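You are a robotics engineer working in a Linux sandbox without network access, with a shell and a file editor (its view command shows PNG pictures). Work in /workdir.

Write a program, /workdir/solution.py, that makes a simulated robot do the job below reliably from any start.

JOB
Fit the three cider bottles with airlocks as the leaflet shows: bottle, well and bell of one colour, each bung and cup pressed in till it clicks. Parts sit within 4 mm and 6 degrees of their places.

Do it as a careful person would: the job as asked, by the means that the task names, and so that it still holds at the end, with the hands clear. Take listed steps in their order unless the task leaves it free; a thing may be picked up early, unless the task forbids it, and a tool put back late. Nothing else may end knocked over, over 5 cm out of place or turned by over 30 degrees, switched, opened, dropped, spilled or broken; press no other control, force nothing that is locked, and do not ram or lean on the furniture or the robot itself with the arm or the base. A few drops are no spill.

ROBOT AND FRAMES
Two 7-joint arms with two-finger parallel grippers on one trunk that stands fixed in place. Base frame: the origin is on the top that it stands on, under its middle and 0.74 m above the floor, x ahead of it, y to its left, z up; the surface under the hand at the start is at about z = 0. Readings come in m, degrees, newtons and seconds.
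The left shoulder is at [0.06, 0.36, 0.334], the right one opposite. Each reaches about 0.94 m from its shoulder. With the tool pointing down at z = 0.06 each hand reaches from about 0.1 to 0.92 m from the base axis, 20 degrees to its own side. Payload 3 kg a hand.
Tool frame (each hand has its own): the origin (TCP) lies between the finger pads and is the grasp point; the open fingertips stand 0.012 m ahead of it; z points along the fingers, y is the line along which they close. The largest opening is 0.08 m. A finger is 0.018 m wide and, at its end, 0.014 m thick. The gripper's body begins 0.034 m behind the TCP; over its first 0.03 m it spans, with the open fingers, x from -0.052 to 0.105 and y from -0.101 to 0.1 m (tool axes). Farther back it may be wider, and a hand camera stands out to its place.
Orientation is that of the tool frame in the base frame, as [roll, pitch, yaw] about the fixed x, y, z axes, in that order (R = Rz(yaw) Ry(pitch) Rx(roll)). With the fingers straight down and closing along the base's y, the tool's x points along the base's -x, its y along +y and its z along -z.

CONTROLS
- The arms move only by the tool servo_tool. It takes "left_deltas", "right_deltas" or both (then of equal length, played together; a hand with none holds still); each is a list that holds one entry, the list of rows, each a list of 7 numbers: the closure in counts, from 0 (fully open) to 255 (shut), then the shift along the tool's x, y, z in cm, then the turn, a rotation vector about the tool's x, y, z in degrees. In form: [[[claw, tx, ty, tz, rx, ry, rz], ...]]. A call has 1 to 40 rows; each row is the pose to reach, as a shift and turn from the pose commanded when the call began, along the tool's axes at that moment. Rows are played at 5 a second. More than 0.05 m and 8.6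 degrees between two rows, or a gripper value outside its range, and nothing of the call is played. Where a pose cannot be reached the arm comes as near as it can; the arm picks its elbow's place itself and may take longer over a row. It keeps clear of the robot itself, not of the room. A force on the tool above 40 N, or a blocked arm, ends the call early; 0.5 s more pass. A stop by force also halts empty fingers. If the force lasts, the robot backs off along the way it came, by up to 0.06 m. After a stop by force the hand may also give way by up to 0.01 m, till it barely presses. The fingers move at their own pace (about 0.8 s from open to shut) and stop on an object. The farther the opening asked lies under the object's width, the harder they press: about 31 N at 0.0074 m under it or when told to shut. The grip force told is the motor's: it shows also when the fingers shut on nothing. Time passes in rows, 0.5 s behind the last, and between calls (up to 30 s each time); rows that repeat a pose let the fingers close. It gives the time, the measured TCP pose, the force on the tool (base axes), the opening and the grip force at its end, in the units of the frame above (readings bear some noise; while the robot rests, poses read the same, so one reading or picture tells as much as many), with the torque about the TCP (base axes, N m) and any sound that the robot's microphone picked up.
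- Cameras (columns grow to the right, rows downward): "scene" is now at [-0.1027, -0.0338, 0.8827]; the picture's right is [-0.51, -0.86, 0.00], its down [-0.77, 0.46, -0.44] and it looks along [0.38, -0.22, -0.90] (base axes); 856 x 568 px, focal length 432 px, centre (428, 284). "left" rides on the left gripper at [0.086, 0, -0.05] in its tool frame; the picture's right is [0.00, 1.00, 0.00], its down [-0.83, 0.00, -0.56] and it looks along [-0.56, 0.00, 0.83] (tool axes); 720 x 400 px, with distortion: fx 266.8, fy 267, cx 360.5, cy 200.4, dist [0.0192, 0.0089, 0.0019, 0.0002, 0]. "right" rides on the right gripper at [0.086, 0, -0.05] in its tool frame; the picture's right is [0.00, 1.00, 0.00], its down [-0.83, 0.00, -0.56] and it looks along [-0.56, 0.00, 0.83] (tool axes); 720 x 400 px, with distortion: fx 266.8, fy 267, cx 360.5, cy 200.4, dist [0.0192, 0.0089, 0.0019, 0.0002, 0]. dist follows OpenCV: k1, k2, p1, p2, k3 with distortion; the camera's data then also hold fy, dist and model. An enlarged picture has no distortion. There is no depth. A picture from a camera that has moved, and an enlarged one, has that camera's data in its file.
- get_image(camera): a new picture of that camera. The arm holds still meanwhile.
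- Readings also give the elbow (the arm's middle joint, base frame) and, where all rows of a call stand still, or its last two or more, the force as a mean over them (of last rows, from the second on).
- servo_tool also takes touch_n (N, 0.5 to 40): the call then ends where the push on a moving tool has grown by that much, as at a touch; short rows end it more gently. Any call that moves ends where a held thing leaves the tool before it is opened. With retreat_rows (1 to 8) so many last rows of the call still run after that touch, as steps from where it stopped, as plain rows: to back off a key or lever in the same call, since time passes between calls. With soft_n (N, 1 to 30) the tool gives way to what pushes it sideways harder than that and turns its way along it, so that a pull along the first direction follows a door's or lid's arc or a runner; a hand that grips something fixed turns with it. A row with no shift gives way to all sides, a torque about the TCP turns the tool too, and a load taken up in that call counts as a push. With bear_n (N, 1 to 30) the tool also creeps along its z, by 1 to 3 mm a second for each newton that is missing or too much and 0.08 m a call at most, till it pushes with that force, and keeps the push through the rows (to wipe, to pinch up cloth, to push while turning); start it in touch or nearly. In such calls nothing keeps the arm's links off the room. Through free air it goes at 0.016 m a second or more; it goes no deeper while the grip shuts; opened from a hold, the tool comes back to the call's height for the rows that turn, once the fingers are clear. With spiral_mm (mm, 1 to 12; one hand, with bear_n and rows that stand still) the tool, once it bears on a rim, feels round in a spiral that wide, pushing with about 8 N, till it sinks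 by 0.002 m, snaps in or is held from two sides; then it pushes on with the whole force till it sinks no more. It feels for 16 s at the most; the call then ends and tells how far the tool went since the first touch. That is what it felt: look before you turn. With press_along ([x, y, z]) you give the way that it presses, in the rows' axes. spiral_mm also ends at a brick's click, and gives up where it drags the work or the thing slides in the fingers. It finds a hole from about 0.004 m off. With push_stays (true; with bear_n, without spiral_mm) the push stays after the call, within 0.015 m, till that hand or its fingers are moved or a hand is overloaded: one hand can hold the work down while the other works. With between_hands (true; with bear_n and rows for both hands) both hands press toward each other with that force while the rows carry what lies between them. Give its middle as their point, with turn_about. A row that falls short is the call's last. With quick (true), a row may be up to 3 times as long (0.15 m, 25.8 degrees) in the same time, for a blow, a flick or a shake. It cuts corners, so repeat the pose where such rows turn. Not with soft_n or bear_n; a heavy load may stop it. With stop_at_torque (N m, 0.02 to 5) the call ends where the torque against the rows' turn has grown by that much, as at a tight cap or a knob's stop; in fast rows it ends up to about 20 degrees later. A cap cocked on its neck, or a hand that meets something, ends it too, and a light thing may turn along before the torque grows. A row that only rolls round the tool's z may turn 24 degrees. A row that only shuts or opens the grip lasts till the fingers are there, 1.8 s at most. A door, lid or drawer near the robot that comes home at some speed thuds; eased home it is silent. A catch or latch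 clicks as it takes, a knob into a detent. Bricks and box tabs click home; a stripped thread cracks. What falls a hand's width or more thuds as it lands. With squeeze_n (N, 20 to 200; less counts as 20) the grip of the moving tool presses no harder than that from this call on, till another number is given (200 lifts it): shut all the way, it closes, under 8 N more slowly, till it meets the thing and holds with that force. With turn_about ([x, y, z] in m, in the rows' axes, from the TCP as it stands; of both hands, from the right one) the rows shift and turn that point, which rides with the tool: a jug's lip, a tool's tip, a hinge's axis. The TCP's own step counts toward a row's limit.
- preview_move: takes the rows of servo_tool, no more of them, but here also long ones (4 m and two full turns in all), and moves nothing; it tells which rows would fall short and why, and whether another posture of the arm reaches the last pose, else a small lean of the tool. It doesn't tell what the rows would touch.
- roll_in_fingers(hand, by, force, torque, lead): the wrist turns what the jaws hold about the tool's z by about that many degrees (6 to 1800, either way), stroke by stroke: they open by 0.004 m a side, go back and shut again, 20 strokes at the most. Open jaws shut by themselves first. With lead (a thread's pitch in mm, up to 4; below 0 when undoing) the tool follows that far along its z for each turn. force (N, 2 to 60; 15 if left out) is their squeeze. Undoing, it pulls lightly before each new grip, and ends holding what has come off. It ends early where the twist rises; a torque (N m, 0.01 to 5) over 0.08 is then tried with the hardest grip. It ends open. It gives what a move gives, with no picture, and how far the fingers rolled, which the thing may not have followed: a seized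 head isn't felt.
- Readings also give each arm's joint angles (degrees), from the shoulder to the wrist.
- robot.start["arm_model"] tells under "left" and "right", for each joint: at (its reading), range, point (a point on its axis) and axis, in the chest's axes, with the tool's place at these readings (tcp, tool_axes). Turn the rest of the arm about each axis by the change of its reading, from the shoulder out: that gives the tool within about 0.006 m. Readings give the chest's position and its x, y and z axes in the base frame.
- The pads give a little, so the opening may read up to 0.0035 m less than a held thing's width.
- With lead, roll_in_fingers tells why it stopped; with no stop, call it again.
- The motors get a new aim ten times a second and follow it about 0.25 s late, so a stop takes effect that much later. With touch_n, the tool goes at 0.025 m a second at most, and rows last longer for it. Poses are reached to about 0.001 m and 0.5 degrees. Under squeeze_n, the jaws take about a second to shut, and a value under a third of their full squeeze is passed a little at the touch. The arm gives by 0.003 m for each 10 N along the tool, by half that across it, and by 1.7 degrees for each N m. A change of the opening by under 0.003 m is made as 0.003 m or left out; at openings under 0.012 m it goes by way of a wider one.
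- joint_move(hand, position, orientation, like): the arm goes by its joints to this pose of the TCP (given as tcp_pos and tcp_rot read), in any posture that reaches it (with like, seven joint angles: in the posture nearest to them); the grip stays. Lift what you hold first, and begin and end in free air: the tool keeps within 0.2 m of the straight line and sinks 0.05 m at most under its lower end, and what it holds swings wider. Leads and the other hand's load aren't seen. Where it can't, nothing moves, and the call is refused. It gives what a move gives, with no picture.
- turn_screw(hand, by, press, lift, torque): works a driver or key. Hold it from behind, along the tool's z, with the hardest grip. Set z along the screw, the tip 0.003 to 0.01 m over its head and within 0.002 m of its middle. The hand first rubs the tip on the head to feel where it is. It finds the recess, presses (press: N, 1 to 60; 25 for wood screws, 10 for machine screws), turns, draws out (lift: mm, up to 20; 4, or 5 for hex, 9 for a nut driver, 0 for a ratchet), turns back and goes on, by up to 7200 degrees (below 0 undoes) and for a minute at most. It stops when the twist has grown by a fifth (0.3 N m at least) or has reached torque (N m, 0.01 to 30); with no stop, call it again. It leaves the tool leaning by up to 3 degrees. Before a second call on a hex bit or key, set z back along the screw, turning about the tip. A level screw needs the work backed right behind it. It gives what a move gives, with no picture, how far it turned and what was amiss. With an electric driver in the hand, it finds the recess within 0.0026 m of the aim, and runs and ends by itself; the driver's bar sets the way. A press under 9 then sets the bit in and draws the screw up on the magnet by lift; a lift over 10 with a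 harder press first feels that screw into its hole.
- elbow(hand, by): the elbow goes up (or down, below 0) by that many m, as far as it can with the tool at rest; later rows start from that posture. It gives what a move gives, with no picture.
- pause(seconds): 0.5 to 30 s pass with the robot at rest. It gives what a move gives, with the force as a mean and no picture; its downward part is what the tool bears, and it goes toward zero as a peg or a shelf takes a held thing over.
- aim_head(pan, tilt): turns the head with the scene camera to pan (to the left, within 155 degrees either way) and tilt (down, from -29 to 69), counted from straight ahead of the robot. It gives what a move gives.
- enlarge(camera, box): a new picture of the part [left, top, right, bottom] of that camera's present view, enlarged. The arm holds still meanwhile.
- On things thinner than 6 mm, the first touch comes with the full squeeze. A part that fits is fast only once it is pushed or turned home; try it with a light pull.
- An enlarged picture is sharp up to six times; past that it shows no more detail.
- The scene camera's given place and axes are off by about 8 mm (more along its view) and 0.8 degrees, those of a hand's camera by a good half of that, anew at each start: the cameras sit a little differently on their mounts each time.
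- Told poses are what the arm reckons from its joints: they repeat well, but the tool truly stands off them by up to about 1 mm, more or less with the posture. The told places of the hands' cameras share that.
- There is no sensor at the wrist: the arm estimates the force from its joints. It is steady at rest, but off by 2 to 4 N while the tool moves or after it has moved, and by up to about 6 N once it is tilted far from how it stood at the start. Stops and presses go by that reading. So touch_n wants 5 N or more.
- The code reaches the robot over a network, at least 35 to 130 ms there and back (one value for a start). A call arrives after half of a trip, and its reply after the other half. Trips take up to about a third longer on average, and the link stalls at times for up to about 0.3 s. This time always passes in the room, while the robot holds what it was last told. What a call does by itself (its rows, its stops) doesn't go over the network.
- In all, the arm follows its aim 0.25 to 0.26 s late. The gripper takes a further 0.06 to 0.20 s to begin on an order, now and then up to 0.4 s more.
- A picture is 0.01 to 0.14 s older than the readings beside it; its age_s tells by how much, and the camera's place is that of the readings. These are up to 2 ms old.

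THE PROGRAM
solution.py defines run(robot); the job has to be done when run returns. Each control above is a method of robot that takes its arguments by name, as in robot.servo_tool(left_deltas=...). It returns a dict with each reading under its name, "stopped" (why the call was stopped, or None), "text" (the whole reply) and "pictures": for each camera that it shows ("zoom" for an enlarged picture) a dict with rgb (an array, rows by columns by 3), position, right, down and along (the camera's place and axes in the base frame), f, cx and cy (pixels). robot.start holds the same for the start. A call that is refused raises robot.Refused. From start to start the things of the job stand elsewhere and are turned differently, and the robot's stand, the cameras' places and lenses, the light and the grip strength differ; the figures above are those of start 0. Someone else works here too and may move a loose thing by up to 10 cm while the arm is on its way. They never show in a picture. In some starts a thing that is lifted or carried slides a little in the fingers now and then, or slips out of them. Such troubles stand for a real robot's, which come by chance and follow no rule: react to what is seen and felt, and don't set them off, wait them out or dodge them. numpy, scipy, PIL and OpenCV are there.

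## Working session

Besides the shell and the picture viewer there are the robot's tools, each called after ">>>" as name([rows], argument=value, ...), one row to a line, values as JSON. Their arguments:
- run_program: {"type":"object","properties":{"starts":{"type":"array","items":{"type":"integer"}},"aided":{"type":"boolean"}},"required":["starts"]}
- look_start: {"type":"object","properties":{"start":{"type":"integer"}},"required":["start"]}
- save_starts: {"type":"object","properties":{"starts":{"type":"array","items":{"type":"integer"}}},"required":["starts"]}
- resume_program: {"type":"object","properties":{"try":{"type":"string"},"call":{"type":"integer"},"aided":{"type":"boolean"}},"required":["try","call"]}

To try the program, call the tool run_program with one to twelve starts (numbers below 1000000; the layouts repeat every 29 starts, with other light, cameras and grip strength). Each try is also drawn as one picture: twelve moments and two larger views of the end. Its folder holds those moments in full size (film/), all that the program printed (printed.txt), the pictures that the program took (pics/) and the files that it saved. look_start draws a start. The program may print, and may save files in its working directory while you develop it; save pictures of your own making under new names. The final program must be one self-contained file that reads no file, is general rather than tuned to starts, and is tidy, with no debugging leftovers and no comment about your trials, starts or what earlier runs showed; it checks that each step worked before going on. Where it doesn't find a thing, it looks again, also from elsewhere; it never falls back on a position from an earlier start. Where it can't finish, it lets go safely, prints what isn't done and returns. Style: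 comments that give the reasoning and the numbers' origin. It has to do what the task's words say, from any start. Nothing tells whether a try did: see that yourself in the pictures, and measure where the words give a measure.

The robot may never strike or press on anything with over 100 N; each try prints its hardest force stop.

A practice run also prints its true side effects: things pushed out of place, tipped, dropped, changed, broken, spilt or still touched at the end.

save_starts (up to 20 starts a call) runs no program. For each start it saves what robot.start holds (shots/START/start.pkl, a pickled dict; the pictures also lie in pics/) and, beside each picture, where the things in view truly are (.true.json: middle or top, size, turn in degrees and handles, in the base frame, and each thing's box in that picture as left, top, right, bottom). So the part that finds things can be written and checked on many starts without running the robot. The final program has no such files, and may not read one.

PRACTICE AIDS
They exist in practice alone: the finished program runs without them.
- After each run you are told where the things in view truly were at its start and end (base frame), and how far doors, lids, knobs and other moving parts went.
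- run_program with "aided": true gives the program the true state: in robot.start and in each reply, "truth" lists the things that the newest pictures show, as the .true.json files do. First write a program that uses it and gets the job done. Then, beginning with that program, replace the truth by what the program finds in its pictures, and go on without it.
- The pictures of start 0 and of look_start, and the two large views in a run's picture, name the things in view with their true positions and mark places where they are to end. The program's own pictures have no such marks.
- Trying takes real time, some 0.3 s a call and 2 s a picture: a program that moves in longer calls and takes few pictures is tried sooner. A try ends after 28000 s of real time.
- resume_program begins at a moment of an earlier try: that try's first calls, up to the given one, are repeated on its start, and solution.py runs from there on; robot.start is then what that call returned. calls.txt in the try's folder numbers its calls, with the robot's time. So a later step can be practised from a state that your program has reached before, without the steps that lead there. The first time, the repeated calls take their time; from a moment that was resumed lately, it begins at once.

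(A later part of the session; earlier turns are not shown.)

```bash
cd /workdir; cat src/a_head.py src/b_kin.py src/c_things.py
```

```text
import copy
import functools
import heapq
import itertools
import math
import re
from collections import namedtuple

import cv2
import numpy as np
from scipy.optimize import least_squares
from scipy.sparse.csgraph import dijkstra
from scipy.spatial.distance import cdist
from scipy.spatial.transform import Rotation

UP = np.array([0.0, 0.0, 1.0])
SIDES = ("left", "right")


def unit(v):
    v = np.asarray(v, float)
    return v / np.maximum(np.linalg.norm(v, axis=-1, keepdims=True), 1e-12)


def turn(axis, degrees):
    return Rotation.from_rotvec(unit(axis) * math.radians(degrees)).as_matrix()


def angle_between(a, b):
    return math.degrees(math.acos(np.clip(unit(a) @ unit(b), -1, 1)))


def pose(R, p):
    T = np.zeros(np.broadcast_shapes(np.shape(R)[:-2], np.shape(p)[:-1]) + (4, 4))
    T[..., :3, :3], T[..., :3, 3], T[..., 3, 3] = R, p, 1
    return T


def shifted(T, d):
    """The pose T moved by d along the base axes."""
    return pose(T[..., :3, :3], T[..., :3, 3] + d)


def apply(T, points):
    return np.asarray(points) @ T[:3, :3].T + T[:3, 3]


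def across(axis):
    """Two unit vectors square to the axis and to each other."""
    u = unit(np.cross(axis, UP if abs(axis[2]) < 0.9 else [1.0, 0, 0]))
    return u, np.cross(axis, u)


def pointing(axis):
    """A rotation that takes z to the axis."""
    return np.stack([*across(axis), axis], 1)


# ---------------------------------------------------------------- kinematics
# Link table (modified Denavit-Hartenberg: a, d, twist) as read off robot.start["arm_model"].
LINKS = [(0, 0.334, 0), (0, 0, -90), (0, 0.316, 90), (0.0825, 0, 90),
         (-0.0825, 0.384, -90), (0, 0, 90), (0.088, 0.207, 90)]
BASE = {"left": np.array([0.06, 0.36, 0.0]), "right": np.array([0.06, -0.36, 0.0])}
# Table angle = sign * reading + offset; the left arm counts its rolling joints the other way round.
SIGN = {"left": np.array([-1, 1, -1, -1, -1, -1, -1]), "right": np.array([1, 1, 1, -1, 1, -1, 1])}
OFFSET = np.array([0, 0, 0, 0, 0, 180, 180])
Q_LOW = np.array([-164, -99, -164, 6, -164, -33, -209.0])
Q_HIGH = np.array([164, 99, 164, 174, 164, 179, 119.0])


def link(i, theta):
    a, d, twist = LINKS[i]
    ca, sa = round(math.cos(math.radians(twist))), round(math.sin(math.radians(twist)))
    c, s = np.cos(theta), np.sin(theta)
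    T = np.zeros(np.shape(theta) + (4, 4))
    T[..., 0, 0], T[..., 0, 1], T[..., 0, 3] = c, -s, a
    T[..., 1, 0], T[..., 1, 1], T[..., 1, 2], T[..., 1, 3] = s * ca, c * ca, -sa, -sa * d
    T[..., 2, 0], T[..., 2, 1], T[..., 2, 2], T[..., 2, 3] = s * sa, c * sa, ca, ca * d
    T[..., 3, 3] = 1
    return T


def frames(side, q):
    """The seven link frames for joint readings q (..., 7); the last one is the tool's."""
    theta = np.radians(SIGN[side] * np.asarray(q, float) + OFFSET)
    T, out = pose(np.eye(3), BASE[side]), []
    for i in range(7):
        T = T @ link(i, theta[..., i])
        out.append(T)
    return np.stack(out, -3)


def postures(side, T, last):
    """Closed-form inverse kinematics: for tool poses T (..., 4, 4) and readings of the last joint
    (...), the four postures (..., 4, 7), NaN where there is none within the joints' ranges."""
    t7 = np.radians(SIGN[side][6] * last + OFFSET[6])
    T6 = T @ np.linalg.inv(link(6, t7))
    R6 = T6[..., :3, :3]
    v = np.einsum("...ji,...j->...i", R6, BASE[side] + [0, 0, LINKS[0][1]] - T6[..., :3, 3])
    d3, a, d5 = LINKS[2][1], LINKS[3][0], LINKS[4][1]
    upper, fore = math.hypot(d3, a), math.hypot(d5, a)
    out = []
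    with np.errstate(invalid="ignore"):
        # The distance from shoulder to wrist fixes the elbow, ...
        inner = np.arccos((upper ** 2 + fore ** 2 - (v ** 2).sum(-1)) / (2 * upper * fore))
        t4 = inner + math.atan2(d3, a) + math.atan2(d5, a) - 2 * np.pi
        wx = a - a * np.cos(t4) - d3 * np.sin(t4)
        wy = -d5 + a * np.sin(t4) - d3 * np.cos(t4)
        # ... the shoulder's bearing from the wrist fixes joints 5 and 6, and the rest turns the shoulder.
        s5 = np.arcsin(v[..., 2] / wx)
        for t5 in (s5, np.pi - s5):
            t6 = np.arctan2(wy, wx * np.cos(t5)) - np.arctan2(v[..., 1], v[..., 0])
            R = R6 @ np.swapaxes((link(3, t4) @ link(4, t5) @ link(5, t6))[..., :3, :3], -1, -2)
            for k in (1, -1):
                t1 = np.arctan2(k * R[..., 1, 2], k * R[..., 0, 2])
                t2 = k * np.arccos(np.clip(R[..., 2, 2], -1, 1))
                t3 = np.arctan2(k * R[..., 2, 1], -k * R[..., 2, 0])
                out.append(np.stack(np.broadcast_arrays(t1, t2, t3, t4, t5, t6, t7), -1))
        q = (np.degrees(np.stack(out, -2)) - OFFSET) * SIGN[side]
        q = (q - Q_LOW) % 360 + Q_LOW
        q[~(q <= Q_HIGH).all(-1)] = np.nan
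    return q

# ---------------------------------------------------------------- shapes
class Solid:
    """A solid that is given by a plane outline in mm; distances to the outline are kept in a table."""

    def __init__(self, outline, cell):
        self.outline, self.cell = np.array(outline, float) / 1000, cell
        self.low, self.high = self.outline.min(0) - 0.03, self.outline.max(0) + 0.03
        axes = [np.arange(a, b + cell, cell) for a, b in zip(self.low, self.high)]
        p = np.stack(np.meshgrid(*axes, indexing="ij"), -1)
        distance, inside = np.full(p.shape[:2], np.inf), np.zeros(p.shape[:2], bool)
        for a, b in zip(self.outline, np.roll(self.outline, -1, 0)):
            if a[1] != b[1]:
                crossing = a[0] + (p[..., 1] - a[1]) * (b[0] - a[0]) / (b[1] - a[1])
                inside ^= ((a[1] > p[..., 1]) != (b[1] > p[..., 1])) & (p[..., 0] < crossing)
            if a[0] or b[0]:
                t = np.clip((p - a) @ (b - a) / ((b - a) @ (b - a)), 0, 1)
                distance = np.minimum(distance, np.linalg.norm(p - a - t[..., None] * (b - a), axis=-1))
        self.table = np.where(inside, -distance, distance)

    def plane_distance(self, u, v):
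        p = np.stack([u, v], -1)
        near = np.clip(p, self.low, self.high)
        index = np.rint((near - self.low) / self.cell).astype(int)
        d = self.table[index[..., 0], index[..., 1]]
        return np.where(d > 0, np.sqrt(d ** 2 + ((p - near) ** 2).sum(-1)), d)


class Lathe(Solid):
    """An outline (radius, height), run anticlockwise and turned about z."""

    def __init__(self, outline, cell=0.0004):
        super().__init__(outline, cell)
        r, (h0, h1) = self.outline[:, 0].max(), (self.outline[:, 1].min(), self.outline[:, 1].max())
        self.box = np.array([[-r, -r, h0], [r, r, h1]])

    def distance(self, p):
        return self.plane_distance(np.hypot(p[..., 0], p[..., 1]), p[..., 2])

    def skin(self, spacing):
        """Points all over its surface."""
        rings = []
        for a, b in zip(self.outline, np.roll(self.outline, -1, 0)):
            for r, h in np.linspace(a, b, 1 + int(np.linalg.norm(b - a) / spacing), endpoint=False):
                angles = np.linspace(0, 2 * np.pi, 1 + int(2 * np.pi * r / spacing), endpoint=False)
                rings.append(np.stack([r * np.cos(angles), r * np.sin(angles), np.full_like(angles, h)], 1))
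        return np.concatenate(rings)

    def edges(self, eye, spacing):
        """Points and tangents on the lines that a picture from the eye may show: the rings at the
        outline's corners, and the two limbs of each cone between them."""
        points, tangents = [], []
        before, after = np.roll(self.outline, 1, 0), np.roll(self.outline, -1, 0)
        for last, (r, h), (r2, h2) in zip(before, self.outline, after):
            if r > 0 and (r2, h2) != (r, h) and angle_between([r, h] - last, [r2 - r, h2 - h]) > 25:
                a = np.linspace(0, 2 * np.pi, max(8, int(2 * np.pi * r / spacing)), endpoint=False)
                points.append(np.stack([r * np.cos(a), r * np.sin(a), np.full_like(a, h)], 1))
                tangents.append(np.stack([-np.sin(a), np.cos(a), 0 * a], 1))
            if h2 > h and r > 0:
                cosine = (r + (eye[2] - h) * (r2 - r) / (h2 - h)) / max(math.hypot(eye[0], eye[1]), 1e-6)
                count = int(round(math.hypot(r2 - r, h2 - h) / spacing))
                for way in (1, -1) if abs(cosine) < 0.97 and count else ():
                    a = math.atan2(eye[1], eye[0]) + way * math.acos(cosine)
                    start = np.array([r * math.cos(a), r * math.sin(a), h])
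                    line = np.array([r2 * math.cos(a), r2 * math.sin(a), h2]) - start
                    points.append(start + (np.arange(count)[:, None] + 0.5) / count * line)
                    tangents.append(np.tile(unit(line), (count, 1)))
        return np.concatenate(points), np.concatenate(tangents)


class Prism(Solid):
    """An outline (x, z), drawn out along y to the given length in mm."""

    def __init__(self, outline, length):
        super().__init__(outline, 0.001)
        self.half = length / 2000
        (x0, z0), (x1, z1) = self.outline.min(0), self.outline.max(0)
        self.box = np.array([[x0, -self.half, z0], [x1, self.half, z1]])

    def distance(self, p):
        a, b = self.plane_distance(p[..., 0], p[..., 2]), np.abs(p[..., 1]) - self.half
        return np.hypot(np.maximum(a, 0), np.maximum(b, 0)) + np.minimum(np.maximum(a, b), 0)

    def edges(self, eye, spacing):
        points, tangents = [], []
        for (x, z), (x2, z2) in zip(self.outline, np.roll(self.outline, -1, 0)):
            for y, end in ((-self.half, (x2, -self.half, z2)), (self.half, (x2, self.half, z2)),
                           (-self.half, (x, self.half, z))):
                line = np.subtract(end, (x, y, z))
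                count = int(np.linalg.norm(line) / spacing / 2)
                points.append((x, y, z) + (np.arange(count)[:, None] + 0.5) / max(count, 1) * line)
                tangents.append(np.tile(unit(line), (count, 1)))
        return np.concatenate(points), np.concatenate(tangents)


def slab(width, length, height):
    return Prism([(-width / 2, 0), (width / 2, 0), (width / 2, height), (-width / 2, height)], length)


def tube(inner, outer, height):
    return Lathe([(inner, 0), (outer, 0), (outer, height), (inner, height)])


def at(solid, x=0.0, y=0.0, z=0.0):
    return solid, np.array([x, y, z])


# Sizes in mm, measured in close-up pictures. A part's z runs from its foot to its top, as it is fitted.
WELL = Lathe([(30.5, 0), (37.5, 0), (37.5, 30), (34, 30), (30.5, 25)])
WELL_PITCH, RACK_TOP, BOARD_TOP = 0.1, 0.016, 0.015
SOCKETS = ((-0.076, tube(9.5, 16, 16)), (-0.001, tube(12.5, 19, 16)), (0.074, tube(5, 12, 16)))
SOLIDS = {
    "bottle": [at(Lathe([(0, 0), (26, 0), (28.5, 5), (28.5, 103), (26, 118), (13, 148), (13, 158), (14.3, 160),
                         (14.3, 166), (13, 168), (0, 168)])), at(tube(28, 29, 51), z=0.049)],
    "bung": [at(Lathe([(4.7, 0), (7.3, 0), (9, 4), (9, 15), (15.5, 15), (15.5, 32), (6.2, 32), (4.7, 29)]))],
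    "cup": [at(Lathe([(0, 0), (2.8, 0), (4.3, 3), (4.3, 15), (8.7, 15), (8.7, 23), (18.7, 31), (18.7, 77),
                      (16.5, 77), (16.5, 33), (0, 33)]))],
    "bell": [at(Lathe([(10, 0), (12, 0), (12, 22), (15.5, 28), (15.5, 36), (20.5, 36), (20.5, 40), (9, 40),
                       (9, 56), (0, 56), (0, 34), (10, 34)]))],
    "rack": [at(slab(110, 320, 16))] + [at(WELL, y=k * WELL_PITCH, z=RACK_TOP) for k in (-1, 0, 1)],
    "board": [at(slab(230, 230, 15))] + [at(s, x, y, BOARD_TOP) for x, s in SOCKETS for y in (-0.075, 0, 0.075)],
    "leaflet": [at(Prism([(-96, 0), (96, 0), (55, 265)], 420))],
    "foot": [at(Prism([(-155, 0), (75, 0), (75, 18), (-155, 18)], 190)),
             at(Prism([(-155, 0), (0, 0), (0, 140), (-60, 140), (-155, 85)], 150)),
             at(Lathe([(0, 0), (80, 0), (58, 140), (58, 270), (0, 270)], 0.002))],
    # The room round an arm's foot that the robot keeps both arms out of, as preview_move tells it.
    "guard": [at(Lathe([(0, 0), (105, 0), (105, 150), (96, 175), (96, 270), (0, 270)], 0.001))],
}
COLOURS = ("green", "yellow", "red")
ORDER = ("bottle", "bung", "cup", "bell")  # the leaflet's steps
DEPTHS = {"bottle": 0.03, "bung": 0.015, "cup": 0.015, "bell": 0.036}  # how deep each sits in what is under it
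BERTHS = {"leaflet": 0.008, "bottle": 0.008}  # extra room kept round what a touch would topple
GUARD = 0.025  # the robot stops this far short of its own links


class Thing:
    """Something on the table: its kind, its colour if that matters, and the pose T of its foot."""

    def __init__(self, kind, T, colour=None):
        self.kind, self.T, self.colour, self.solids = kind, T, colour, SOLIDS[kind]
        corners = np.concatenate([solid.box + offset for solid, offset in self.solids])
        self.middle, self.size = (corners.min(0) + corners.max(0)) / 2, np.ptp(corners, axis=0)
        self.radius = np.linalg.norm(self.size) / 2
        self.berth = BERTHS.get(kind, 0.0) if T[2, 3] < RACK_TOP / 2 else 0.0  # a well keeps a bottle from toppling

    def __str__(self):
        return f"{self.colour} {self.kind}" if self.colour else self.kind

    @property
    def centre(self):
        return apply(self.T, self.middle)

    @property
    def axis(self):
        return unit(self.T[:3, 2])

    def moved(self, T):
        return Thing(self.kind, T, self.colour)

    def distance(self, points):
        p = apply(np.linalg.inv(self.T), points)
        return np.min([solid.distance(p - offset) for solid, offset in self.solids], 0)

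    def edges(self, eye, spacing):
        """Points and tangents, in the thing's own axes, on its lines as seen from the eye."""
        eye = apply(np.linalg.inv(self.T), eye)
        lines = [(solid.edges(eye - offset, spacing), offset) for solid, offset in self.solids]
        return np.concatenate([p + offset for (p, _), offset in lines]), np.concatenate([t for (_, t), _ in lines])

    def hides(self, points, eye):
        """Which of the points it hides from the eye, found by marching along the lines of sight."""
        hidden, rays = np.zeros(len(points), bool), unit(eye - points)
        nearest = ((self.centre - points) * rays).sum(1)
        aside = np.linalg.norm(points + rays * nearest[:, None] - self.centre, axis=1)
        close = np.flatnonzero((aside < self.radius) & (nearest > -self.radius))
        way = np.maximum(nearest[close] - self.radius, 0.0015)
        stride = 0.001
        while len(close):
            d = self.distance(points[close] + rays[close] * way[:, None])
            hidden[close] = d < -0.0005
            way, stride = way + np.maximum(d, stride), stride + self.radius / 120
            going = ~hidden[close] & (way < nearest[close] + self.radius)
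            close, way = close[going], way[going]
        return hidden


class Balls:
    """An obstacle made of spheres (x, y, z, radius)."""

    def __init__(self, balls, berth=GUARD):
        self.balls, self.berth = np.asarray(balls, float), berth
        self.centre = self.balls[:, :3].mean(0)
        self.radius = (np.linalg.norm(self.balls[:, :3] - self.centre, axis=1) + self.balls[:, 3]).max()

    def distance(self, points):
        return (cdist(points, self.balls[:, :3]) - self.balls[:, 3]).min(1)


def chain(start, end, count):
    return np.linspace(start, end, count).tolist()


# Spheres (x, y, z, radius) that cover the first six links of the right arm, each in its link's frame.
LINK_BALLS = [
    [(0, -0.07, 0, 0.062), (0, -0.04, -0.06, 0.06), (0, 0, -0.13, 0.06)],
    [(0, 0, 0.07, 0.062), (0, -0.06, 0.04, 0.06), (0, -0.12, 0.01, 0.06), (0, -0.18, 0, 0.058)],
    [(0, 0, -0.08, 0.062), (0.04, 0.03, -0.035, 0.062), (0.0825, 0.058, 0, 0.06)],
    [(0, 0, 0.058, 0.06), (-0.04, 0.04, 0.03, 0.062), (-0.0825, 0.09, 0, 0.062)],
    [(0, 0, -0.23, 0.062), (0, 0.04, -0.18, 0.055), (0, 0.07, -0.135, 0.043), (0, 0.085, -0.09, 0.038),
     (0, 0.088, -0.045, 0.043), (0, 0.082, 0, 0.053)],
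    [(0, 0, 0, 0.056), (0.045, 0.01, 0, 0.052), (0.088, 0.036, 0, 0.048), (0.088, -0.015, 0, 0.048)],
]
ARM_BALLS = np.concatenate(LINK_BALLS)
ARM_LINK = np.repeat(np.arange(6), [len(balls) for balls in LINK_BALLS])
# The left arm is its mirror image; the plane of the arm is square to the y and z of the links by turns.
MIRROR = {"left": np.where(ARM_LINK[:, None] % 2, [1, 1, -1], [1, -1, 1]), "right": 1}
# The gripper in tool axes: body, flange, the box opposite the camera, the camera and its stalk.
PALM_BALLS = np.array(
    chain((0, -0.085, -0.053, 0.02), (0, 0.085, -0.053, 0.02), 9)
    + chain((0, -0.075, -0.08, 0.029), (0, 0.075, -0.08, 0.029), 5)
    + [(0, 0, -0.135, 0.048), (0, -0.062, -0.13, 0.03), (0, 0.062, -0.13, 0.03)]
    + [(-0.043, y, z, 0.011) for y in (-0.008, 0.008) for z in (-0.052, -0.08)]
    + [(0.091, 0, -0.066, 0.026), (0.06, 0, -0.085, 0.014), (0.04, 0, -0.098, 0.014)])
WIDEST = [0, 8, 9, 13, 15, 16, 21]  # those that stand out far enough to meet the own arm
# One finger, with y counted from its pad: 18 mm wide, 15 mm thick at the tip, 27 mm at the root.
FINGER_BALLS = np.array(
    [(x, y, z, 0.003) for x in (-0.0058, 0, 0.0058) for y in (0.003, 0.012) for z in (0.0095, 0.001, -0.007)]
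    + [(0, 0.012, -0.017, 0.011), (0, 0.016, -0.028, 0.012)])
PAD, TIP = 0.003, 0.0125  # how far the pads' middle and the fingertips lie ahead of the TCP
FULL_OPEN = 0.08
# The post of the head, with its foot and bracket, and the head.
POST = Balls([(0, 0, 0.03, 0.052), (0.02, 0, 0.09, 0.045), (0.065, 0, 0.105, 0.035), (-0.11, 0, 0.88, 0.1)]
             + chain((-0.03, 0, 0.1, 0.045), (-0.15, 0, 0.83, 0.036), 16), 0.008)
FEET, GUARDS = ([Thing(kind, pose(np.eye(3), BASE[side])) for side in SIDES] for kind in ("foot", "guard"))


def hand_balls(opening, load=None):
    """The hand's spheres in tool axes; load is a Thing whose pose is given in those axes."""
    finger = FINGER_BALLS + [0, opening / 2, 0, 0]
    balls = [PALM_BALLS, finger, finger * [1, -1, 1, 1]]
    if load is not None:
        r, height = load.size[0] / 2, load.size[2]
        heights = np.linspace(r * 0.6, height - r * 0.6, 2 + int(height / r))
        balls.append(np.c_[apply(load.T, np.outer(heights, UP)), np.full(len(heights), r * 1.15)])
    return np.concatenate(balls)


def carried(T, points):
    """Points (n, 3) taken along by each of the poses T (..., 4, 4)."""
    return points @ np.swapaxes(T[..., :3, :3], -1, -2) + T[..., None, :3, 3]


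def arm_centres(side, F):
    """The centres of ARM_BALLS for link frames F."""
    centres = ARM_BALLS[:, :3] * MIRROR[side]
    return np.concatenate([carried(F[..., i, :, :], centres[ARM_LINK == i]) for i in range(6)], -2)


def body_balls(side, q, hand):
    """All spheres of one arm and its hand, in the base frame."""
    F = frames(side, q)
    return np.r_[np.c_[arm_centres(side, F), ARM_BALLS[:, 3]], np.c_[apply(F[6], hand[:, :3]), hand[:, 3]]]
```

```bash
cd /workdir; cat src/d_plan.py src/d_grasp.py
```

```text
# ---------------------------------------------------------------- planning
HOME = np.array([0, -20, 0, 130, 0, 65, -45.0])  # elbow up, fingers down, the last joint at mid range
SPAN = np.array([90, 70, 90, 120, 90, 90, 150.0])  # how far from HOME a joint begins to look contorted
PACE = np.array([1, 1, 1, 1, 1, 1, 0.6])  # the last joint swings little, so its travel counts less
PARKED = np.array([-55, -35, 0, 115, 0, 100, -45.0])  # swung to its own side, the hand over 0.5 m up
WALLS = np.array([0.76, 0.78])  # the room's walls stand beyond this x and y
FAR = 0.06  # gaps wider than this are all alike
# Tries at a route: how many postures to sample, the gap kept on the way (the arm follows a planned posture
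# only to within some degrees), and by how much a narrower gap at an end has to widen with each degree.
ATTEMPTS = ((60, 0.03, 0.0005), (300, 0.03, 0.0005), (300, 0.02, 0.0002))


def shortfall(value, least, ample):
    """A cost that is 0 from ample on, grows to 1 at least, and is infinite below that."""
    with np.errstate(invalid="ignore"):
        return np.where(value >= least, np.clip((ample - value) / (ample - least), 0, 1) ** 2, np.inf)


def travel(a, b):
    return np.abs((a - b) * PACE).max(-1)


def posture_cost(q):
    """Keeps joints off their limits, and the arm from stretching out or folding the hand onto the forearm."""
    margin = np.minimum(q - np.maximum(Q_LOW, [-180, -180, -180, 25, -180, -180, -220]),
                        np.minimum(Q_HIGH, [180, 180, 180, 180, 180, 160, 180]) - q)
    cost = 2 * shortfall(margin, 2.5, 14).sum(-1) + 0.25 * (((q - HOME) / SPAN) ** 2).sum(-1)
    return np.where(np.isnan(cost), np.inf, cost)


def slide(side, q, shift, steps=8):
    """The postures (steps, n, 7) through which servo_tool takes q (n, 7) when it shifts the tool in a
    straight line: it uses the least joint motion."""
    F = frames(side, q)
    start, path = F[:, 6], []
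    for step in range(1, steps + 1):
        axes = F[..., :3, 2] * SIGN[side][:, None]
        J = np.concatenate([np.cross(axes, F[:, 6:, :3, 3] - F[..., :3, 3]), axes], -1)
        twist = 0.5 * np.cross(F[:, 6, :3, :3], start[:, :3, :3], axis=1).sum(-1)
        error = np.concatenate([start[:, :3, 3] + shift * step / steps - F[:, 6, :3, 3], twist], -1)
        gain = np.linalg.solve(np.swapaxes(J, 1, 2) @ J + 1e-5 * np.eye(6), error[..., None])
        q = q + np.degrees(J @ gain)[..., 0]
        F = frames(side, q)
        path.append(q)
    path = np.array(path)
    path[:, np.linalg.norm(start[:, :3, 3] + shift - F[:, 6, :3, 3], axis=1) > 0.006] = np.nan
    return path


def shortest_way(nodes, free):
    """The postures that lead from the first of the nodes to the second, or None. An edge is checked only
    once it lies on the shortest way; each stop costs like 20 degrees."""
    length = cdist(nodes * PACE, nodes * PACE) ** 1.2 + 20 ** 1.2
    length[0, 1], checked = np.inf, set()
    for _ in range(200):
        far, before = dijkstra(length, indices=0, return_predecessors=True)
        if np.isinf(far[1]):
            break
        way = [1]
        while way[0]:
            way.insert(0, before[way[0]])
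        for i, j in zip(way, way[1:]):
            if (i, j) not in checked and not free(nodes[i], nodes[j]):
                length[i, j] = length[j, i] = np.inf
                break
            checked.add((i, j))
        else:
            return list(nodes[way[1:]])
    return None


class Scope:
    """What one arm can do among the obstacles, while the other arm stands as the spheres other tell.
    The tool poses in failed have gone wrong before, and delay is the cost of bringing this arm into play."""

    def __init__(self, side, obstacles, other, failed=(), delay=0.0):
        self.side, self.obstacles, self.other, self.failed, self.delay = side, obstacles, other, failed, delay

    def without(self, *things):
        return Scope(self.side, [o for o in self.obstacles if o not in things], self.other, self.failed, self.delay)

    def misgivings(self, T):
        """A cost for tool poses that are much like one that has failed."""
        cost = np.zeros(len(T))
        for F in self.failed:
            alike = (T[:, :3, :3] * F[:3, :3]).sum((1, 2)) > 1 + 2 * math.cos(math.radians(25))
            cost += 3 * (alike & (np.linalg.norm(T[:, :3, 3] - F[:3, 3], axis=1) < 0.015))
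        return cost

    def gap(self, centres, radii, trust=1.0):
        """The least distance to any obstacle of each set of spheres (..., n, 3). The table's height is known
        better than any place, so its distance may be counted trust times."""
        p, r = centres.reshape(-1, 3), np.broadcast_to(radii, centres.shape[:-1]).ravel()
        gap = np.minimum(np.minimum((p[:, 2] - r) * trust, (WALLS - p[:, :2]).min(1) - r), FAR)
        square = (p ** 2).sum(1)
        for thing in filter(None, (POST, *GUARDS, self.other, *self.obstacles)):
            c = thing.centre
            near = np.flatnonzero(square - 2 * (p @ c) + c @ c < (thing.radius + FAR + r) ** 2)
            if len(near):
                gap[near] = np.minimum(gap[near], thing.distance(p[near]) - r[near] - thing.berth)
        return gap.reshape(centres.shape[:-1]).min(-1)

    def hand_gap(self, T, hand, trust=1.0):
        return self.gap(carried(T, hand[:, :3]), hand[:, 3], trust)

    def arm_gap(self, q, trust=1.0):
        """The least distance of the links to the obstacles, of the palm to the other arm, and of the wrist and
        palm to the own arm. The robot guards against the last itself, so that may be counted trust times."""
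        F = frames(self.side, q)
        links, radii = arm_centres(self.side, F), ARM_BALLS[:, 3]
        palm, palm_radii = carried(F[..., 6, :, :], PALM_BALLS[WIDEST, :3]), PALM_BALLS[WIDEST, 3]
        gap = self.gap(links[..., ARM_LINK >= 2, :], radii[ARM_LINK >= 2])
        d = self.other.distance(palm.reshape(-1, 3)).reshape(palm.shape[:-1]) - palm_radii - self.other.berth
        gap = np.minimum(gap, d.min(-1))
        for a, ra, near, slack in ((palm, palm_radii, ARM_LINK <= 1, -0.015), (palm, palm_radii, ARM_LINK == 4, 0.015),
                                   (links[..., ARM_LINK >= 4, :], radii[ARM_LINK >= 4], ARM_LINK <= 1, -0.005)):
            d = np.linalg.norm(a[..., None, :] - links[..., None, near, :], axis=-1) - ra[:, None] - radii[near]
            gap = np.minimum(gap, trust * (d.min((-1, -2)) + slack))
        return gap

    def arm_cost(self, q):
        cost = posture_cost(q)
        fine = np.isfinite(cost)
        if fine.any():
            cost[fine] += 2 * shortfall(self.arm_gap(q[fine]), 0.008, 0.045)
        return cost

    def reach(self, T, shifts=(), keep=2):
        """The best postures for the tool poses T (n, 4, 4) from which the tool can also make each of the
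        straight shifts (n, 3). Returns the index of the pose, the cost, and the posture at the pose and at
        the end of each shift."""
        q = postures(self.side, T[:, None], np.arange(-200, 115, 9.0)).reshape(len(T), -1, 7)
        cost = posture_cost(q)
        best = np.argsort(cost, 1)[:, :14]
        q = np.take_along_axis(q, best[..., None], 1)
        cost = self.arm_cost(q)
        best = np.argsort(cost, 1)[:, :keep]
        index, rank = np.nonzero(np.isfinite(np.take_along_axis(cost, best, 1)))
        q, cost = q[index, best[index, rank]], cost[index, best[index, rank]]
        ends = [q]
        for shift in shifts:
            path = slide(self.side, q, np.broadcast_to(shift, (len(T), 3))[index])
            cost = np.maximum(cost, self.arm_cost(path[1::2]).max(0))
            ends.append(path[-1])
        fine = np.isfinite(cost)
        return index[fine], cost[fine], np.array(ends)[:, fine]

    def route(self, start, goal, hand, upright=None):
        """Postures that lead from start to goal by straight lines of the joints, or None. The tool-axes
        direction upright, if given, stays within 15 degrees of the vertical."""
        def gaps(q):
            T = frames(self.side, q)[..., 6, :, :]
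            gap = np.minimum(self.arm_gap(q, 3), self.hand_gap(T, hand))
            return gap if upright is None else np.where(T[..., 2, :3] @ upright > math.cos(0.26), gap, -1)

        def clear(q):
            # Near both ends the gap is what it is, and has to widen from there.
            near = np.minimum(start_gap + widening * travel(q, start), goal_gap + widening * travel(q, goal))
            return gaps(q) >= np.minimum(near - 0.002, transit)

        def free(a, b):
            return clear(np.linspace(a, b, 2 + int(travel(a, b) / 2.5))).all()

        start_gap, goal_gap = gaps(np.array([start, goal]))
        rng = np.random.default_rng(0)
        for count, transit, widening in ATTEMPTS:
            if free(start, goal):
                return [goal]
            nodes = self.stepping_stones(start, goal, count, rng)
            way = shortest_way(np.concatenate([[start, goal], nodes[clear(nodes)]]), free)
            if way:
                return way
        return None

    def stepping_stones(self, start, goal, count, rng):
        """Postures to go by: raised from both ends, raised from the line between them, and strewn about it."""
        ends = np.repeat([start, goal], 6, 0)
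        raised = slide(self.side, ends, np.outer(np.tile(np.arange(1, 7) * 0.05, 2), UP))[-1]
        between = start + rng.random((count, 1)) * (goal - start)
        strewn = between + rng.random((count, 1)) * (HOME - between) * 0.6 + rng.normal(0, 14, (count, 7))
        T = frames(self.side, np.where(rng.random((count, 1)) < 0.5, start, goal))[:, 6]
        spun = Rotation.from_rotvec(np.outer(rng.normal(0, 1.0, count), UP)).as_matrix() @ T[:, :3, :3]
        places = frames(self.side, between)[:, 6, :3, 3] + rng.normal(0, 0.07, (count, 3))
        places[:, 2] = rng.uniform(0.3, 0.55, count)
        q = postures(self.side, pose(spun, places)[:, None], np.arange(-200, 115, 9.0)).reshape(count, -1, 7)
        level = q[np.arange(count), np.argmin(posture_cost(q) + np.nan_to_num(travel(q, between[:, None])) / 60, 1)]
        nodes = np.concatenate([raised, strewn, level])
        return nodes[np.isfinite(posture_cost(nodes))]



# ---------------------------------------------------------------- choosing grasps
# Grips square to a part's axis: the height of the pads' middle, the part's width there (m), and a cost.
GRIPS = {
    "bottle": [(0.156, 0.0286, 0)],
    "bung": [(0.0265, 0.031, 0), (0.03, 0.031, 0.5), (0.0225, 0.031, 0.2), (0.005, 0.018, 0.6)],
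    "cup": [(0.052, 0.0374, 0), (0.059, 0.0374, 0.15), (0.066, 0.0374, 0.35), (0.073, 0.0374, 0.9),
            (0.045, 0.0374, 0.1), (0.038, 0.0374, 0.4), (0.012, 0.0174, 0.6)],
    "bell": [(0.0515, 0.018, 0), (0.054, 0.018, 0.3), (0.011, 0.024, 0.3), (0.038, 0.041, 1.5)],
}
# Pairs of opposite corners of a part's outline (mm), and a cost: grips that will do to move it out of a tight spot.
CORNERS = {
    "bottle": [],
    "bung": [((0, 32), (0, 0), 0), ((15.5, 32), (-15.5, 15), 0.3), ((15.5, 32), (-9, 4), 0.6)],
    "cup": [((18.7, 77), (-18.7, 31), 0.3), ((0, 77), (0, 0), 3)],
    "bell": [((0, 56), (0, 0), 0), ((20.5, 38), (-12, 0), 0.6)],
}
MARGINS = ((0.018, 0.0), (0.012, 0.25), (0.007, 0.9))  # how much wider than the part the fingers open, and the cost
BACK = 0.09  # the hand comes in, and leaves, along its fingers from this far off
LIFT = {"bottle": 0.11, "bung": 0.08, "cup": 0.08, "bell": 0.08}  # clears wells and lying parts
HOVER = 0.03  # of a part's foot over the rim that it is to enter

# T is the part's pose in tool axes; a pinch takes it lightly, with the very fingertips.
Hold = namedtuple("Hold", "T width cost pinch", defaults=[False])
# A tool pose with the hand's opening there, and the postures BACK from it and straight above it.
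Stance = namedtuple("Stance", "cost hold T opening back above")
# The poses that will do for a part, the height that it comes down from, and the part that takes it, if any.
Goal = namedtuple("Goal", "poses rise base")
Move = namedtuple("Move", "cost side part goal pick place")


def holds(kind, pairs, offsets, step):
    """The ways to hold a part between pairs of points of its outline, with the hand slanted about the line
    between them in steps (degrees). The offsets tell how far that line may lie off the pads' middle, along
    the tool's x and z, and at what cost."""
    out = []
    for (a, b, cost), (x, z, extra), slant in itertools.product(pairs, offsets, np.arange(180, -180, -step)):
        width, skew = math.dist(a, b), math.degrees(math.atan2(b[1] - a[1], a[0] - b[0]))
        R = turn([0, 1, 0], 180 - slant) @ turn([1, 0, 0], skew)
        T, hand = pose(R, [x, 0, PAD + z] - R @ np.r_[0, np.add(a, b) / 2]), hand_balls(width + 0.004)
        if z and (kind == "bottle" or not 40 < abs(slant) < 140):
            continue
        if (Thing(kind, T).distance(hand[:, :3]) - hand[:, 3]).min() > 0.001:
            # From above, a push runs along the fingers and the camera sees the part from the side.
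            awkward = (2.0 if kind in ("bottle", "bung") else 0.5) * (min(abs(slant), 120) / 90) ** 2
            out.append(Hold(T, width, cost + extra + min(awkward, 1.2)))
    return out


def square_pairs(kind):
    return [((width / 2, height), (-width / 2, height), cost) for height, width, cost in GRIPS[kind]]


def makeshifts(kind):
    """Holds that are tried only where the ordinary ones have little room: finer slants, the pads' edges, and
    the corners. A bung may also be pinched by its top edge, which is all that stands out of a well: those holds
    put the pads' lowest corners level with that edge, and the hand feels its way down from there."""
    pairs = square_pairs(kind)
    for a, b, cost in CORNERS[kind]:
        pairs += [(*np.array([a, b]) / 1000, cost), (*np.array([b, a]) * [-0.001, 0.001], cost)]
    found = holds(kind, pairs, ((0, 0, 2), (0, 0.005, 2.5), (0.005, 0, 3), (-0.005, 0, 3)), 7.5)
    for slant in np.arange(-45, 76, 7.5) if kind == "bung" else ():
        R = turn([0, 1, 0], 180 - slant)
        found.append(Hold(pose(R, [-0.007 * np.sign(slant), 0, TIP] - R @ (0.0322 * UP)), 0.031, 4 + abs(slant) / 60, True))
    return found


HOLDS = {kind: holds(kind, square_pairs(kind), ((0, 0, 0), (0, 0.005, 0.7)), 15) for kind in ORDER}
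ALL_HOLDS = {kind: HOLDS[kind] + makeshifts(kind) for kind in ORDER}


def spun(T, step=10):
    """The pose of a round part, turned about its axis in steps; the first has its y level."""
    R = pointing(unit(T[:3, 2]))
    return pose(np.array([R @ turn(UP, a) for a in range(-90, 270, step)]), T[:3, 3])


def swung(T, axis, foot):
    """The pose of a round part with that axis and foot, turned as little as may be from the pose T."""
    return pose(Rotation.align_vectors([unit(axis)], T[None, :3, 2])[0].as_matrix() @ T[:3, :3], foot)


def aligned(tool, held, seat):
    """The tool pose, turned as little as may be from tool, that brings the round part held to the seat."""
    return swung(tool @ held, seat[:3, 2], seat[:3, 3]) @ np.linalg.inv(held)


def hand_costs(scope, hold, T, rise):
    """For each tool pose: the cost of the little room that the hand has there, on its way in and on its
    way up, and the best opening."""
    cost, opening, shut = np.full(len(T), np.inf), np.zeros(len(T)), np.zeros(len(T))
    near = np.flatnonzero(carried(T, PALM_BALLS[WIDEST, :3])[..., 2].min(1) > 0.02)
    for z in (0, rise / 2, rise):
        if len(near):
            gap = scope.hand_gap(shifted(T[near], z * UP), hand_balls(hold.width), 2)
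            shut[near] = np.minimum(shut[near], gap) if z else gap
            near = near[gap > 0.0015]
    for margin, extra in MARGINS:
        near, wide = np.flatnonzero((shut > 0.0015) & (cost > extra)), min(hold.width + margin, FULL_OPEN)
        if len(near):
            way = np.array([shifted(T[near], -d * T[near, :3, 2]) for d in (0, 0.015, 0.04, BACK)])
            least = np.minimum(shut[near], scope.hand_gap(way, hand_balls(wide), 2).min(0))
            value = extra + 3 * shortfall(least, 0.0015, 0.012)
            better = value < cost[near]
            cost[near[better]], opening[near[better]] = value[better], wide
    return cost, opening


def picking(scope, hold, part, step=10):
    """The tool poses that take the part in that hold, with their hand_costs."""
    T = spun(part.T, step) @ np.linalg.inv(hold.T)
    return T, *hand_costs(scope, hold, T, LIFT[part.kind])


def placing(scope, hold, goal):
    """The tool poses that put a held part at the goal, with their hand_costs. The fingers may come right up to
    the base: if they meet it in the last millimetres, the part is in, and can be pressed from above."""
    T = goal.poses @ np.linalg.inv(hold.T)
    cost, opening = hand_costs(scope.without(goal.base), hold, T, goal.rise)
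    if goal.base is not None:
        hand = hand_balls(hold.width)
        cost = cost + 6 * shortfall((goal.base.distance(apply(T[0], hand[:, :3])) - hand[:, 3]).min(), -0.004, 0.003)
    return T, cost, opening


def stances(scope, hold, T, cost, opening, rise):
    """The tool poses, with their hand_costs, that the arm can take: the cheapest first."""
    fine = np.flatnonzero(np.isfinite(cost))
    if not len(fine):
        return []
    index, effort, (_, back, above) = scope.reach(T[fine], [-BACK * T[fine, :3, 2], rise * UP])
    effort = effort + (cost + scope.misgivings(T))[fine[index]]
    return sorted((Stance(e, hold, T[k], opening[k], b, a) for k, e, b, a in zip(fine[index], effort, back, above)),
                  key=lambda stance: stance.cost)


class Grasps:
    """The ways in which the arms can take one part in one of the holds, worked out as they are asked for."""

    def __init__(self, scopes, part, choice):
        self.scopes, self.part, self.holds = [scope.without(part) for scope in scopes], part, choice[part.kind]
        self.either = Scope(None, self.scopes[0].obstacles, None)  # the room for a hand is the same for both arms
        self.room = functools.cache(lambda k: picking(self.either, self.holds[k], part, 10 if choice is HOLDS else 5))
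        self.picks = functools.cache(lambda k, scope: stances(scope, self.holds[k], *self.room(k), LIFT[part.kind]))

    def exist(self):
        return any(self.picks(k, scope) for k in range(len(self.holds)) for scope in self.scopes)

    def best_move(self, goal, bound=np.inf):
        """The cheapest way, under the bound, to take the part to the goal, or None. The room for the hand is
        quick to tell, so the arm's postures are worked out only for holds that may still win."""
        queue, best, patience = sorted((hold.cost, k, None) for k, hold in enumerate(self.holds)), None, 12
        # Two postures cost about 0.6 at best; a move that is hardly cheaper is not worth the search.
        while queue and patience and queue[0][0] + 0.6 < 0.85 * bound:
            _, k, place = heapq.heappop(queue)
            hold, room = self.holds[k], self.room(k)[1].min()
            if place is None:
                if hold.cost + room < bound:
                    place = placing(self.either, hold, goal)
                    heapq.heappush(queue, (hold.cost + room + place[1].min(), k, place))
                continue
            for scope in self.scopes:
                picks = self.picks(k, scope)[:6]
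                for a, b in itertools.product(picks, stances(scope, hold, *place, goal.rise)[:12] if picks else []):
                    cost = hold.cost + a.cost + b.cost + travel(a.above, b.above) / 250 + scope.delay
                    if cost < bound:
                        best, bound = Move(cost, scope.side, self.part, goal, a, b), cost
            patience -= best is not None
        return best
```

```bash
cd /workdir; cat src/f_robot.py src/dev_rec.py src/dev_main.py src/dev_snap.py
```

```text
# ---------------------------------------------------------------- one arm
class Trouble(Exception):
    """A step did not go as planned; near is where a part that it lost was last."""

    def __init__(self, text, near=None):
        super().__init__(text)
        self.near = near


class Refusal(Trouble):
    """The robot has refused a call, and nothing has moved."""


# The hand camera in tool axes (right, down, along; place), its picture's size and focal length.
CAMERA = pose(np.array([[0, 1, 0], unit([-0.83, 0, -0.56]), unit([-0.56, 0, 0.83])]).T, [0.086, 0, -0.05])
WIDTH, HEIGHT, FOCAL = 720, 400, 267


def euler(R):
    """Roll, pitch and yaw in degrees, in a form that holds with the pitch at 90 degrees too."""
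    yaw = math.atan2(R[1, 0], R[0, 0])
    R = turn(UP, -math.degrees(yaw)) @ R
    return [math.degrees(a) for a in (math.atan2(-R[1, 2], R[1, 1]), math.atan2(-R[2, 0], R[0, 0]), yaw)]


class Arm:
    def __init__(self, robot, side, readings):
        self.robot, self.side, self.readings = robot, side, readings
        self.claw = 0
        self.hold = None  # how the fingers took their part
        self.load = None  # that part, with its pose in tool axes as last measured
        self.clicks = 0  # heard so far
        self.mount = np.eye(4)  # how the camera truly stands off its told pose
        self.grey = np.ones(3, np.float32)  # the tint that grey has in its pictures

    def read(self, name):
        return np.array(self.readings[f"{self.side}_{name}"], float)

    @property
    def T(self):
        return pose(Rotation.from_euler("xyz", self.read("tcp_rot"), degrees=True).as_matrix(), self.read("tcp_pos"))

    @property
    def q(self):
        return self.read("joint angles")

    @property
    def opening(self):
        return float(self.read("gripper_width"))

    @property
    def force(self):
        return self.read("contact_force")

    @property
    def carried(self):
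        """The held part, with its pose in the base frame."""
        return self.load.moved(self.T @ self.load.T)

    @property
    def hand(self):
        return hand_balls(self.opening, self.load)

    @property
    def gripping(self):
        """Whether the fingers press, and not on each other: nothing here is thinner than a cup's stem, 8 mm."""
        return self.opening > 0.004 and self.read("grip_force") > 1.0

    def ask(self, control, **arguments):
        try:
            return getattr(self.robot, control)(**arguments)
        except self.robot.Refused as refusal:
            raise Refusal(f"{control} is refused for the {self.side} arm: {refusal}") from None

    def call(self, control, **arguments):
        """A call that moves the arm. It keeps the readings, and notices clicks and the loss of a held part."""
        reply = self.ask(control, **arguments)
        self.readings.update(reply)
        self.clicks += bool(re.search("^heard.*(snap|click)", reply["text"], re.MULTILINE))
        if self.load and not self.gripping:
            part, self.load = self.carried, None
            raise Trouble(f"the {part} has slipped from the fingers", part.centre)
        return reply

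    def rows(self, T, step):
        """servo_tool's rows for a straight line to the pose T; 7 degrees a row is within its limit."""
        D = np.linalg.inv(self.T) @ T
        shift, twist = D[:3, 3], Rotation.from_matrix(D[:3, :3]).as_rotvec(degrees=True)
        count = min(40, 1 + int(max(np.linalg.norm(shift) / step, np.linalg.norm(twist) / 7)))
        rows = [[self.claw] + (np.r_[shift * 100, twist] * (i + 1) / count).tolist() for i in range(count)]
        return {f"{self.side}_deltas": [rows]}

    def glide(self, T, step=0.025, **options):
        return self.call("servo_tool", **self.rows(T, step), **options)

    def rise(self, height, step=0.015, **options):
        return self.glide(shifted(self.T, height * UP), step, **options)

    def press(self, force, floor):
        """Pushes straight down, step by step, till a click is heard, the push has grown to that force or the
        TCP is at the height floor; then takes the push off. The arm gives by 0.15 mm a newton or more, so a
        step of that size cannot overshoot."""
        top, rest, clicks, sent = self.T[2, 3], self.force[2], self.clicks, 0.0
        while self.clicks == clicks and self.force[2] - rest < force and self.T[2, 3] > floor and sent < 0.03:
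            step = np.clip((force + 1 - self.force[2] + rest) * 0.00015, 0.001, 0.003)
            sent += step
            if self.rise(-step)["stopped"]:
                return
        self.rise(sent - (top - self.T[2, 3]))

    def creep(self, T, touch=None):
        """A straight move among things: it must be in reach, and must not meet anything."""
        if "every row is in reach" not in self.ask("preview_move", **self.rows(T, 0.02))["text"]:
            raise Trouble(f"the {self.side} arm cannot move straight on")
        reply = self.glide(T, 0.005, touch_n=touch) if touch else self.glide(T, 0.015)
        if np.linalg.norm(self.T[:3, 3] - T[:3, 3]) > 0.003:
            raise Trouble(f"the {self.side} hand was held up: {reply['stopped']}")
        return reply

    def stay(self, **options):
        return self.call("servo_tool", **{f"{self.side}_deltas": [[[self.claw] + [0] * 6] * 2]}, **options)

    def grip(self, opening):
        self.claw = int(round(255 * (1 - min(opening, FULL_OPEN) / FULL_OPEN)))
        return self.call("servo_tool", **{f"{self.side}_deltas": [[[self.claw] + [0] * 6]]})

    def close_on(self, hold):
        """Closes the fingers for that hold, and tells whether they have met what they should."""
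        if hold.pinch:
            # The fingertips feel their way down to the well's rim and keep a hair above it. They close only
            # 2.5 mm on the rubber, which gives about 4 N: a harder grip squeezes it out.
            self.rise(-0.0045, 0.001, touch_n=6)
            self.rise(0.0003)
            self.grip(hold.width - 0.0025)
        else:
            self.grip(0)
        # Rubber gives by a quarter, and a part that is taken by a corner may turn to a narrower width.
        return self.gripping and 0.4 * hold.width < self.opening < hold.width + 0.004

    def swing(self, goal):
        """Moves the joints in a straight line to the goal. joint_move keeps to the posture asked only
        over short ways, hence the steps of at most 18 degrees and 0.12 m."""
        start, done, stride = self.q, 0.0, 1.0
        way = frames(self.side, np.linspace(start, goal, 12))[:, 6, :3, 3]
        length = max(travel(start, goal) / 18, np.linalg.norm(np.diff(way, axis=0), axis=1).sum() / 0.12, 0.01)
        while done < 1:
            ahead = done + (1 - done) / math.ceil((1 - done) * length / stride)
            q = start + ahead * (goal - start)
            T = frames(self.side, q)[6]
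            try:
                reply = self.call("joint_move", hand=self.side, position=T[:3, 3].tolist(),
                                  orientation=euler(T[:3, :3]), like=q.tolist())
            except Refusal:
                if stride > 0.3:
                    stride /= 2
                    continue
                # Over so short a way, a straight line of the tool is much the same.
                reply = self.creep(T)
            elbows = frames(self.side, [q, self.q])[:, 3, :3, 3]
            if reply["stopped"] or np.linalg.norm(elbows[0] - elbows[1]) > 0.08:
                raise Trouble(f"the {self.side} arm did not arrive as planned")
            done = ahead + 1e-9

    def picture(self, box):
        """The part of the hand camera's view in the box; enlarged pictures are free of distortion."""
        return self.ask("enlarge", camera=self.side, box=[float(v) for v in box])["pictures"]["zoom"]

    def box_round(self, point, radius):
        """The box, of the picture's own shape, that holds a sphere."""
        x, y, z = apply(np.linalg.inv(self.T @ CAMERA), point)
        z = max(z, 0.03)
        half = np.clip(FOCAL * radius * math.hypot(y, z) / z ** 2, HEIGHT / 12, HEIGHT / 2)
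        half = np.array([half * WIDTH / HEIGHT, half])
        middle = np.clip([WIDTH / 2 + FOCAL * x / z, HEIGHT / 2 + FOCAL * y / z], half, [WIDTH, HEIGHT] - half)
        return np.r_[middle - half, middle + half]


def looking(eye, target, rolls):
    """Tool poses that show the target from the eye, in the middle of the part of the picture that the
    fingers leave free (10 degrees above its centre). At roll 0 the picture's down is away from the robot."""
    along = unit(np.subtract(target, eye))
    right = unit(np.cross([1.0, 0, 0], along))
    R = np.stack([right, np.cross(along, right), along], 1)
    return np.array([pose(R @ turn(UP, roll) @ turn([1, 0, 0], -10), eye) for roll in rolls]) @ np.linalg.inv(CAMERA)




import pickle, time
np.set_printoptions(precision=4, suppress=True, linewidth=170)
_dev = []
def dev(*a):
    if not _dev: _dev.append(open('dev.txt', 'w'))
    print(*a, file=_dev[0], flush=True)
class Recorder:
    def __init__(s, robot):
        s.r = robot; s.Refused = robot.Refused; s.start = robot.start; s.f = open('log.pkl', 'wb'); s.n = 0; s.seen = None
        s.dump(('start', {}, robot.start))
    def dump(s, e):
        name, k, r = e
        if isinstance(r, dict):
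            r = dict(r); r['pictures'] = {c: {a: b for a, b in p.items() if a != 'rgb'} for c, p in r.get('pictures', {}).items()}
        pickle.dump((name, k, r), s.f); s.f.flush()
    def __getattr__(s, name):
        def f(**k):
            s.n += 1
            try: r = getattr(s.r, name)(**k)
            except s.Refused as e:
                s.dump((name, k, str(e))); dev(f'[{s.n}] REFUSED', name, e); raise
            s.dump((name, k, r)); s.last = r
            if r.get('truth'): s.seen = r['truth']
            ex = [l for l in r['text'].split('\n') if l and not l.startswith(('left_', 'right_', 'chest', 'head', 't:', 'left joints', 'right joints'))]
            if ex and name not in ('enlarge', 'get_image') and ex != ['every row is in reach']: dev(f'[{s.n}]', name, [e.replace('the force on the tool changed by as much as was asked', 'TOUCH').split('; the commanded')[0] for e in ex])
            return r
        return f


def _truth(rec, part):
    word = {"bottle": "bottle", "bung": "bung", "cup": "cup", "bell": "bell"}[part.kind]
    ts = [t for t in (getattr(rec, 'seen', None) or []) if word in t['name'] and (not part.colour or part.colour in t['name'])]
    if not ts:
        return ''
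    t = min(ts, key=lambda t: np.linalg.norm(np.array(t.get('middle', t.get('centre'))) - part.centre))
    c = np.array(t.get('middle', t.get('centre')))
    return f"err {np.round((part.centre - c) * 1000, 1)} tilt {angle_between(part.axis, UP):.1f}/{t.get('tilt')}"


def _wrap(name, after=None):
    f = getattr(Job, name)
    def g(self, *a, **k):
        t0 = time.process_time()
        r = f(self, *a, **k)
        if after:
            dev(f'[{self.robot.n}] t={self.arms["left"].readings["t"]:.0f}', name, after(self, r, *a))
        return r
    setattr(Job, name, g)


def _sup(s, arm, v): return fit(arm.carried, [v], (0.0005,), (1e-5,) * 6)[1]
def _slant(T): return round(math.degrees(math.atan2(T[0, 2], -T[2, 2])))
def _height(T): return round(1000 * apply(np.linalg.inv(T), PAD * UP)[2], 1)
_wrap('survey', lambda s, r: [(str(p), np.round(p.centre, 3).tolist(), round(angle_between(p.axis, UP))) for p in s.table.loose])
_wrap('relocate', lambda s, r, p, v, *a: f'{r} {_truth(s.robot, r)} sup {fit(r, v, (0.0007,), (1e-5,) * 6)[1]:.2f}')
_wrap('held', lambda s, r, arm, v: f'sup {_sup(s, arm, v):.2f} slant {_slant(arm.load.T)} h {_height(arm.load.T)} y {arm.load.T[1, 3] * 1000:.1f}/{arm.load.T[1, 2]:.2f} w {arm.opening:.4f} g {arm.read("grip_force")} {_truth(s.robot, arm.load.moved(arm.T @ arm.load.T))}')
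_wrap('proud', lambda s, r, kind, colour, v: f'{kind} {colour} {None if r is None else round(r * 1000, 1)} sup {s.table.measure(kind, colour, v)[1]:.2f} {_truth(s.robot, s.table.seated[kind, colour])}')
_wrap('enter', lambda s, r, arm, T: f'{r} short {np.round((arm.T[:3, 3] - T[:3, 3]) * 1000, 1)} F {arm.force}')
_wrap('press_home', lambda s, r, *a: r)
_wrap('line_up', lambda s, r, arm, c: (lambda b: b and f'base {_truth(s.robot, b)}')(s.table.seat(arm.load.kind, c)[1]))
_press = Arm.press
def _pr(self, force, floor):
    n = self.robot.n; _press(self, force, floor)
    dev(f'[{self.robot.n}] press {force} steps {self.robot.n - n} above floor {(self.T[2, 3] - floor) * 1000:.1f} F {self.force}')
Arm.press = _pr
_transfer = Job.transfer
def _tr(self, move, colour=None):
    dev(f'[{self.robot.n}] MOVE {move.part} at {np.round(move.part.centre, 3)} tilt {angle_between(move.part.axis, UP):.0f} -> {colour or np.round(move.place.T[:3, 3], 3)} {move.side} cost {move.cost:.1f} slant {_slant(move.pick.hold.T)} h {_height(move.pick.hold.T)} cpu {time.process_time():.0f}')
    return _transfer(self, move, colour)
Job.transfer = _tr


_init = Trouble.__init__
def _ti(self, text, near=None):
    _init(self, text, near)
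    if _dev: dev('TROUBLE', text, near)
Trouble.__init__ = _ti


def run(robot):
    Job(Recorder(robot)).run()
def snapshot(job, n, tag, f):
    th = lambda t: t and (t.kind, t.T, t.colour)
    t = job.table
    if t:
        pickle.dump(dict(n=n, tag=tag, colours=t.colours, fixed=[th(x) for x in t.fixed[:3]], loose=[th(x) for x in t.loose],
            seated={k: th(v) for k, v in t.seated.items()}, failed=job.failed, passed=job.passed, active=job.active.side,
            readings={k: v for k, v in job.active.readings.items() if k != 'pictures'},
            arms={s: dict(claw=a.claw, hold=a.hold and tuple(a.hold), load=th(a.load), mount=a.mount, grey=a.grey) for s, a in job.arms.items()}), f); f.flush()
```

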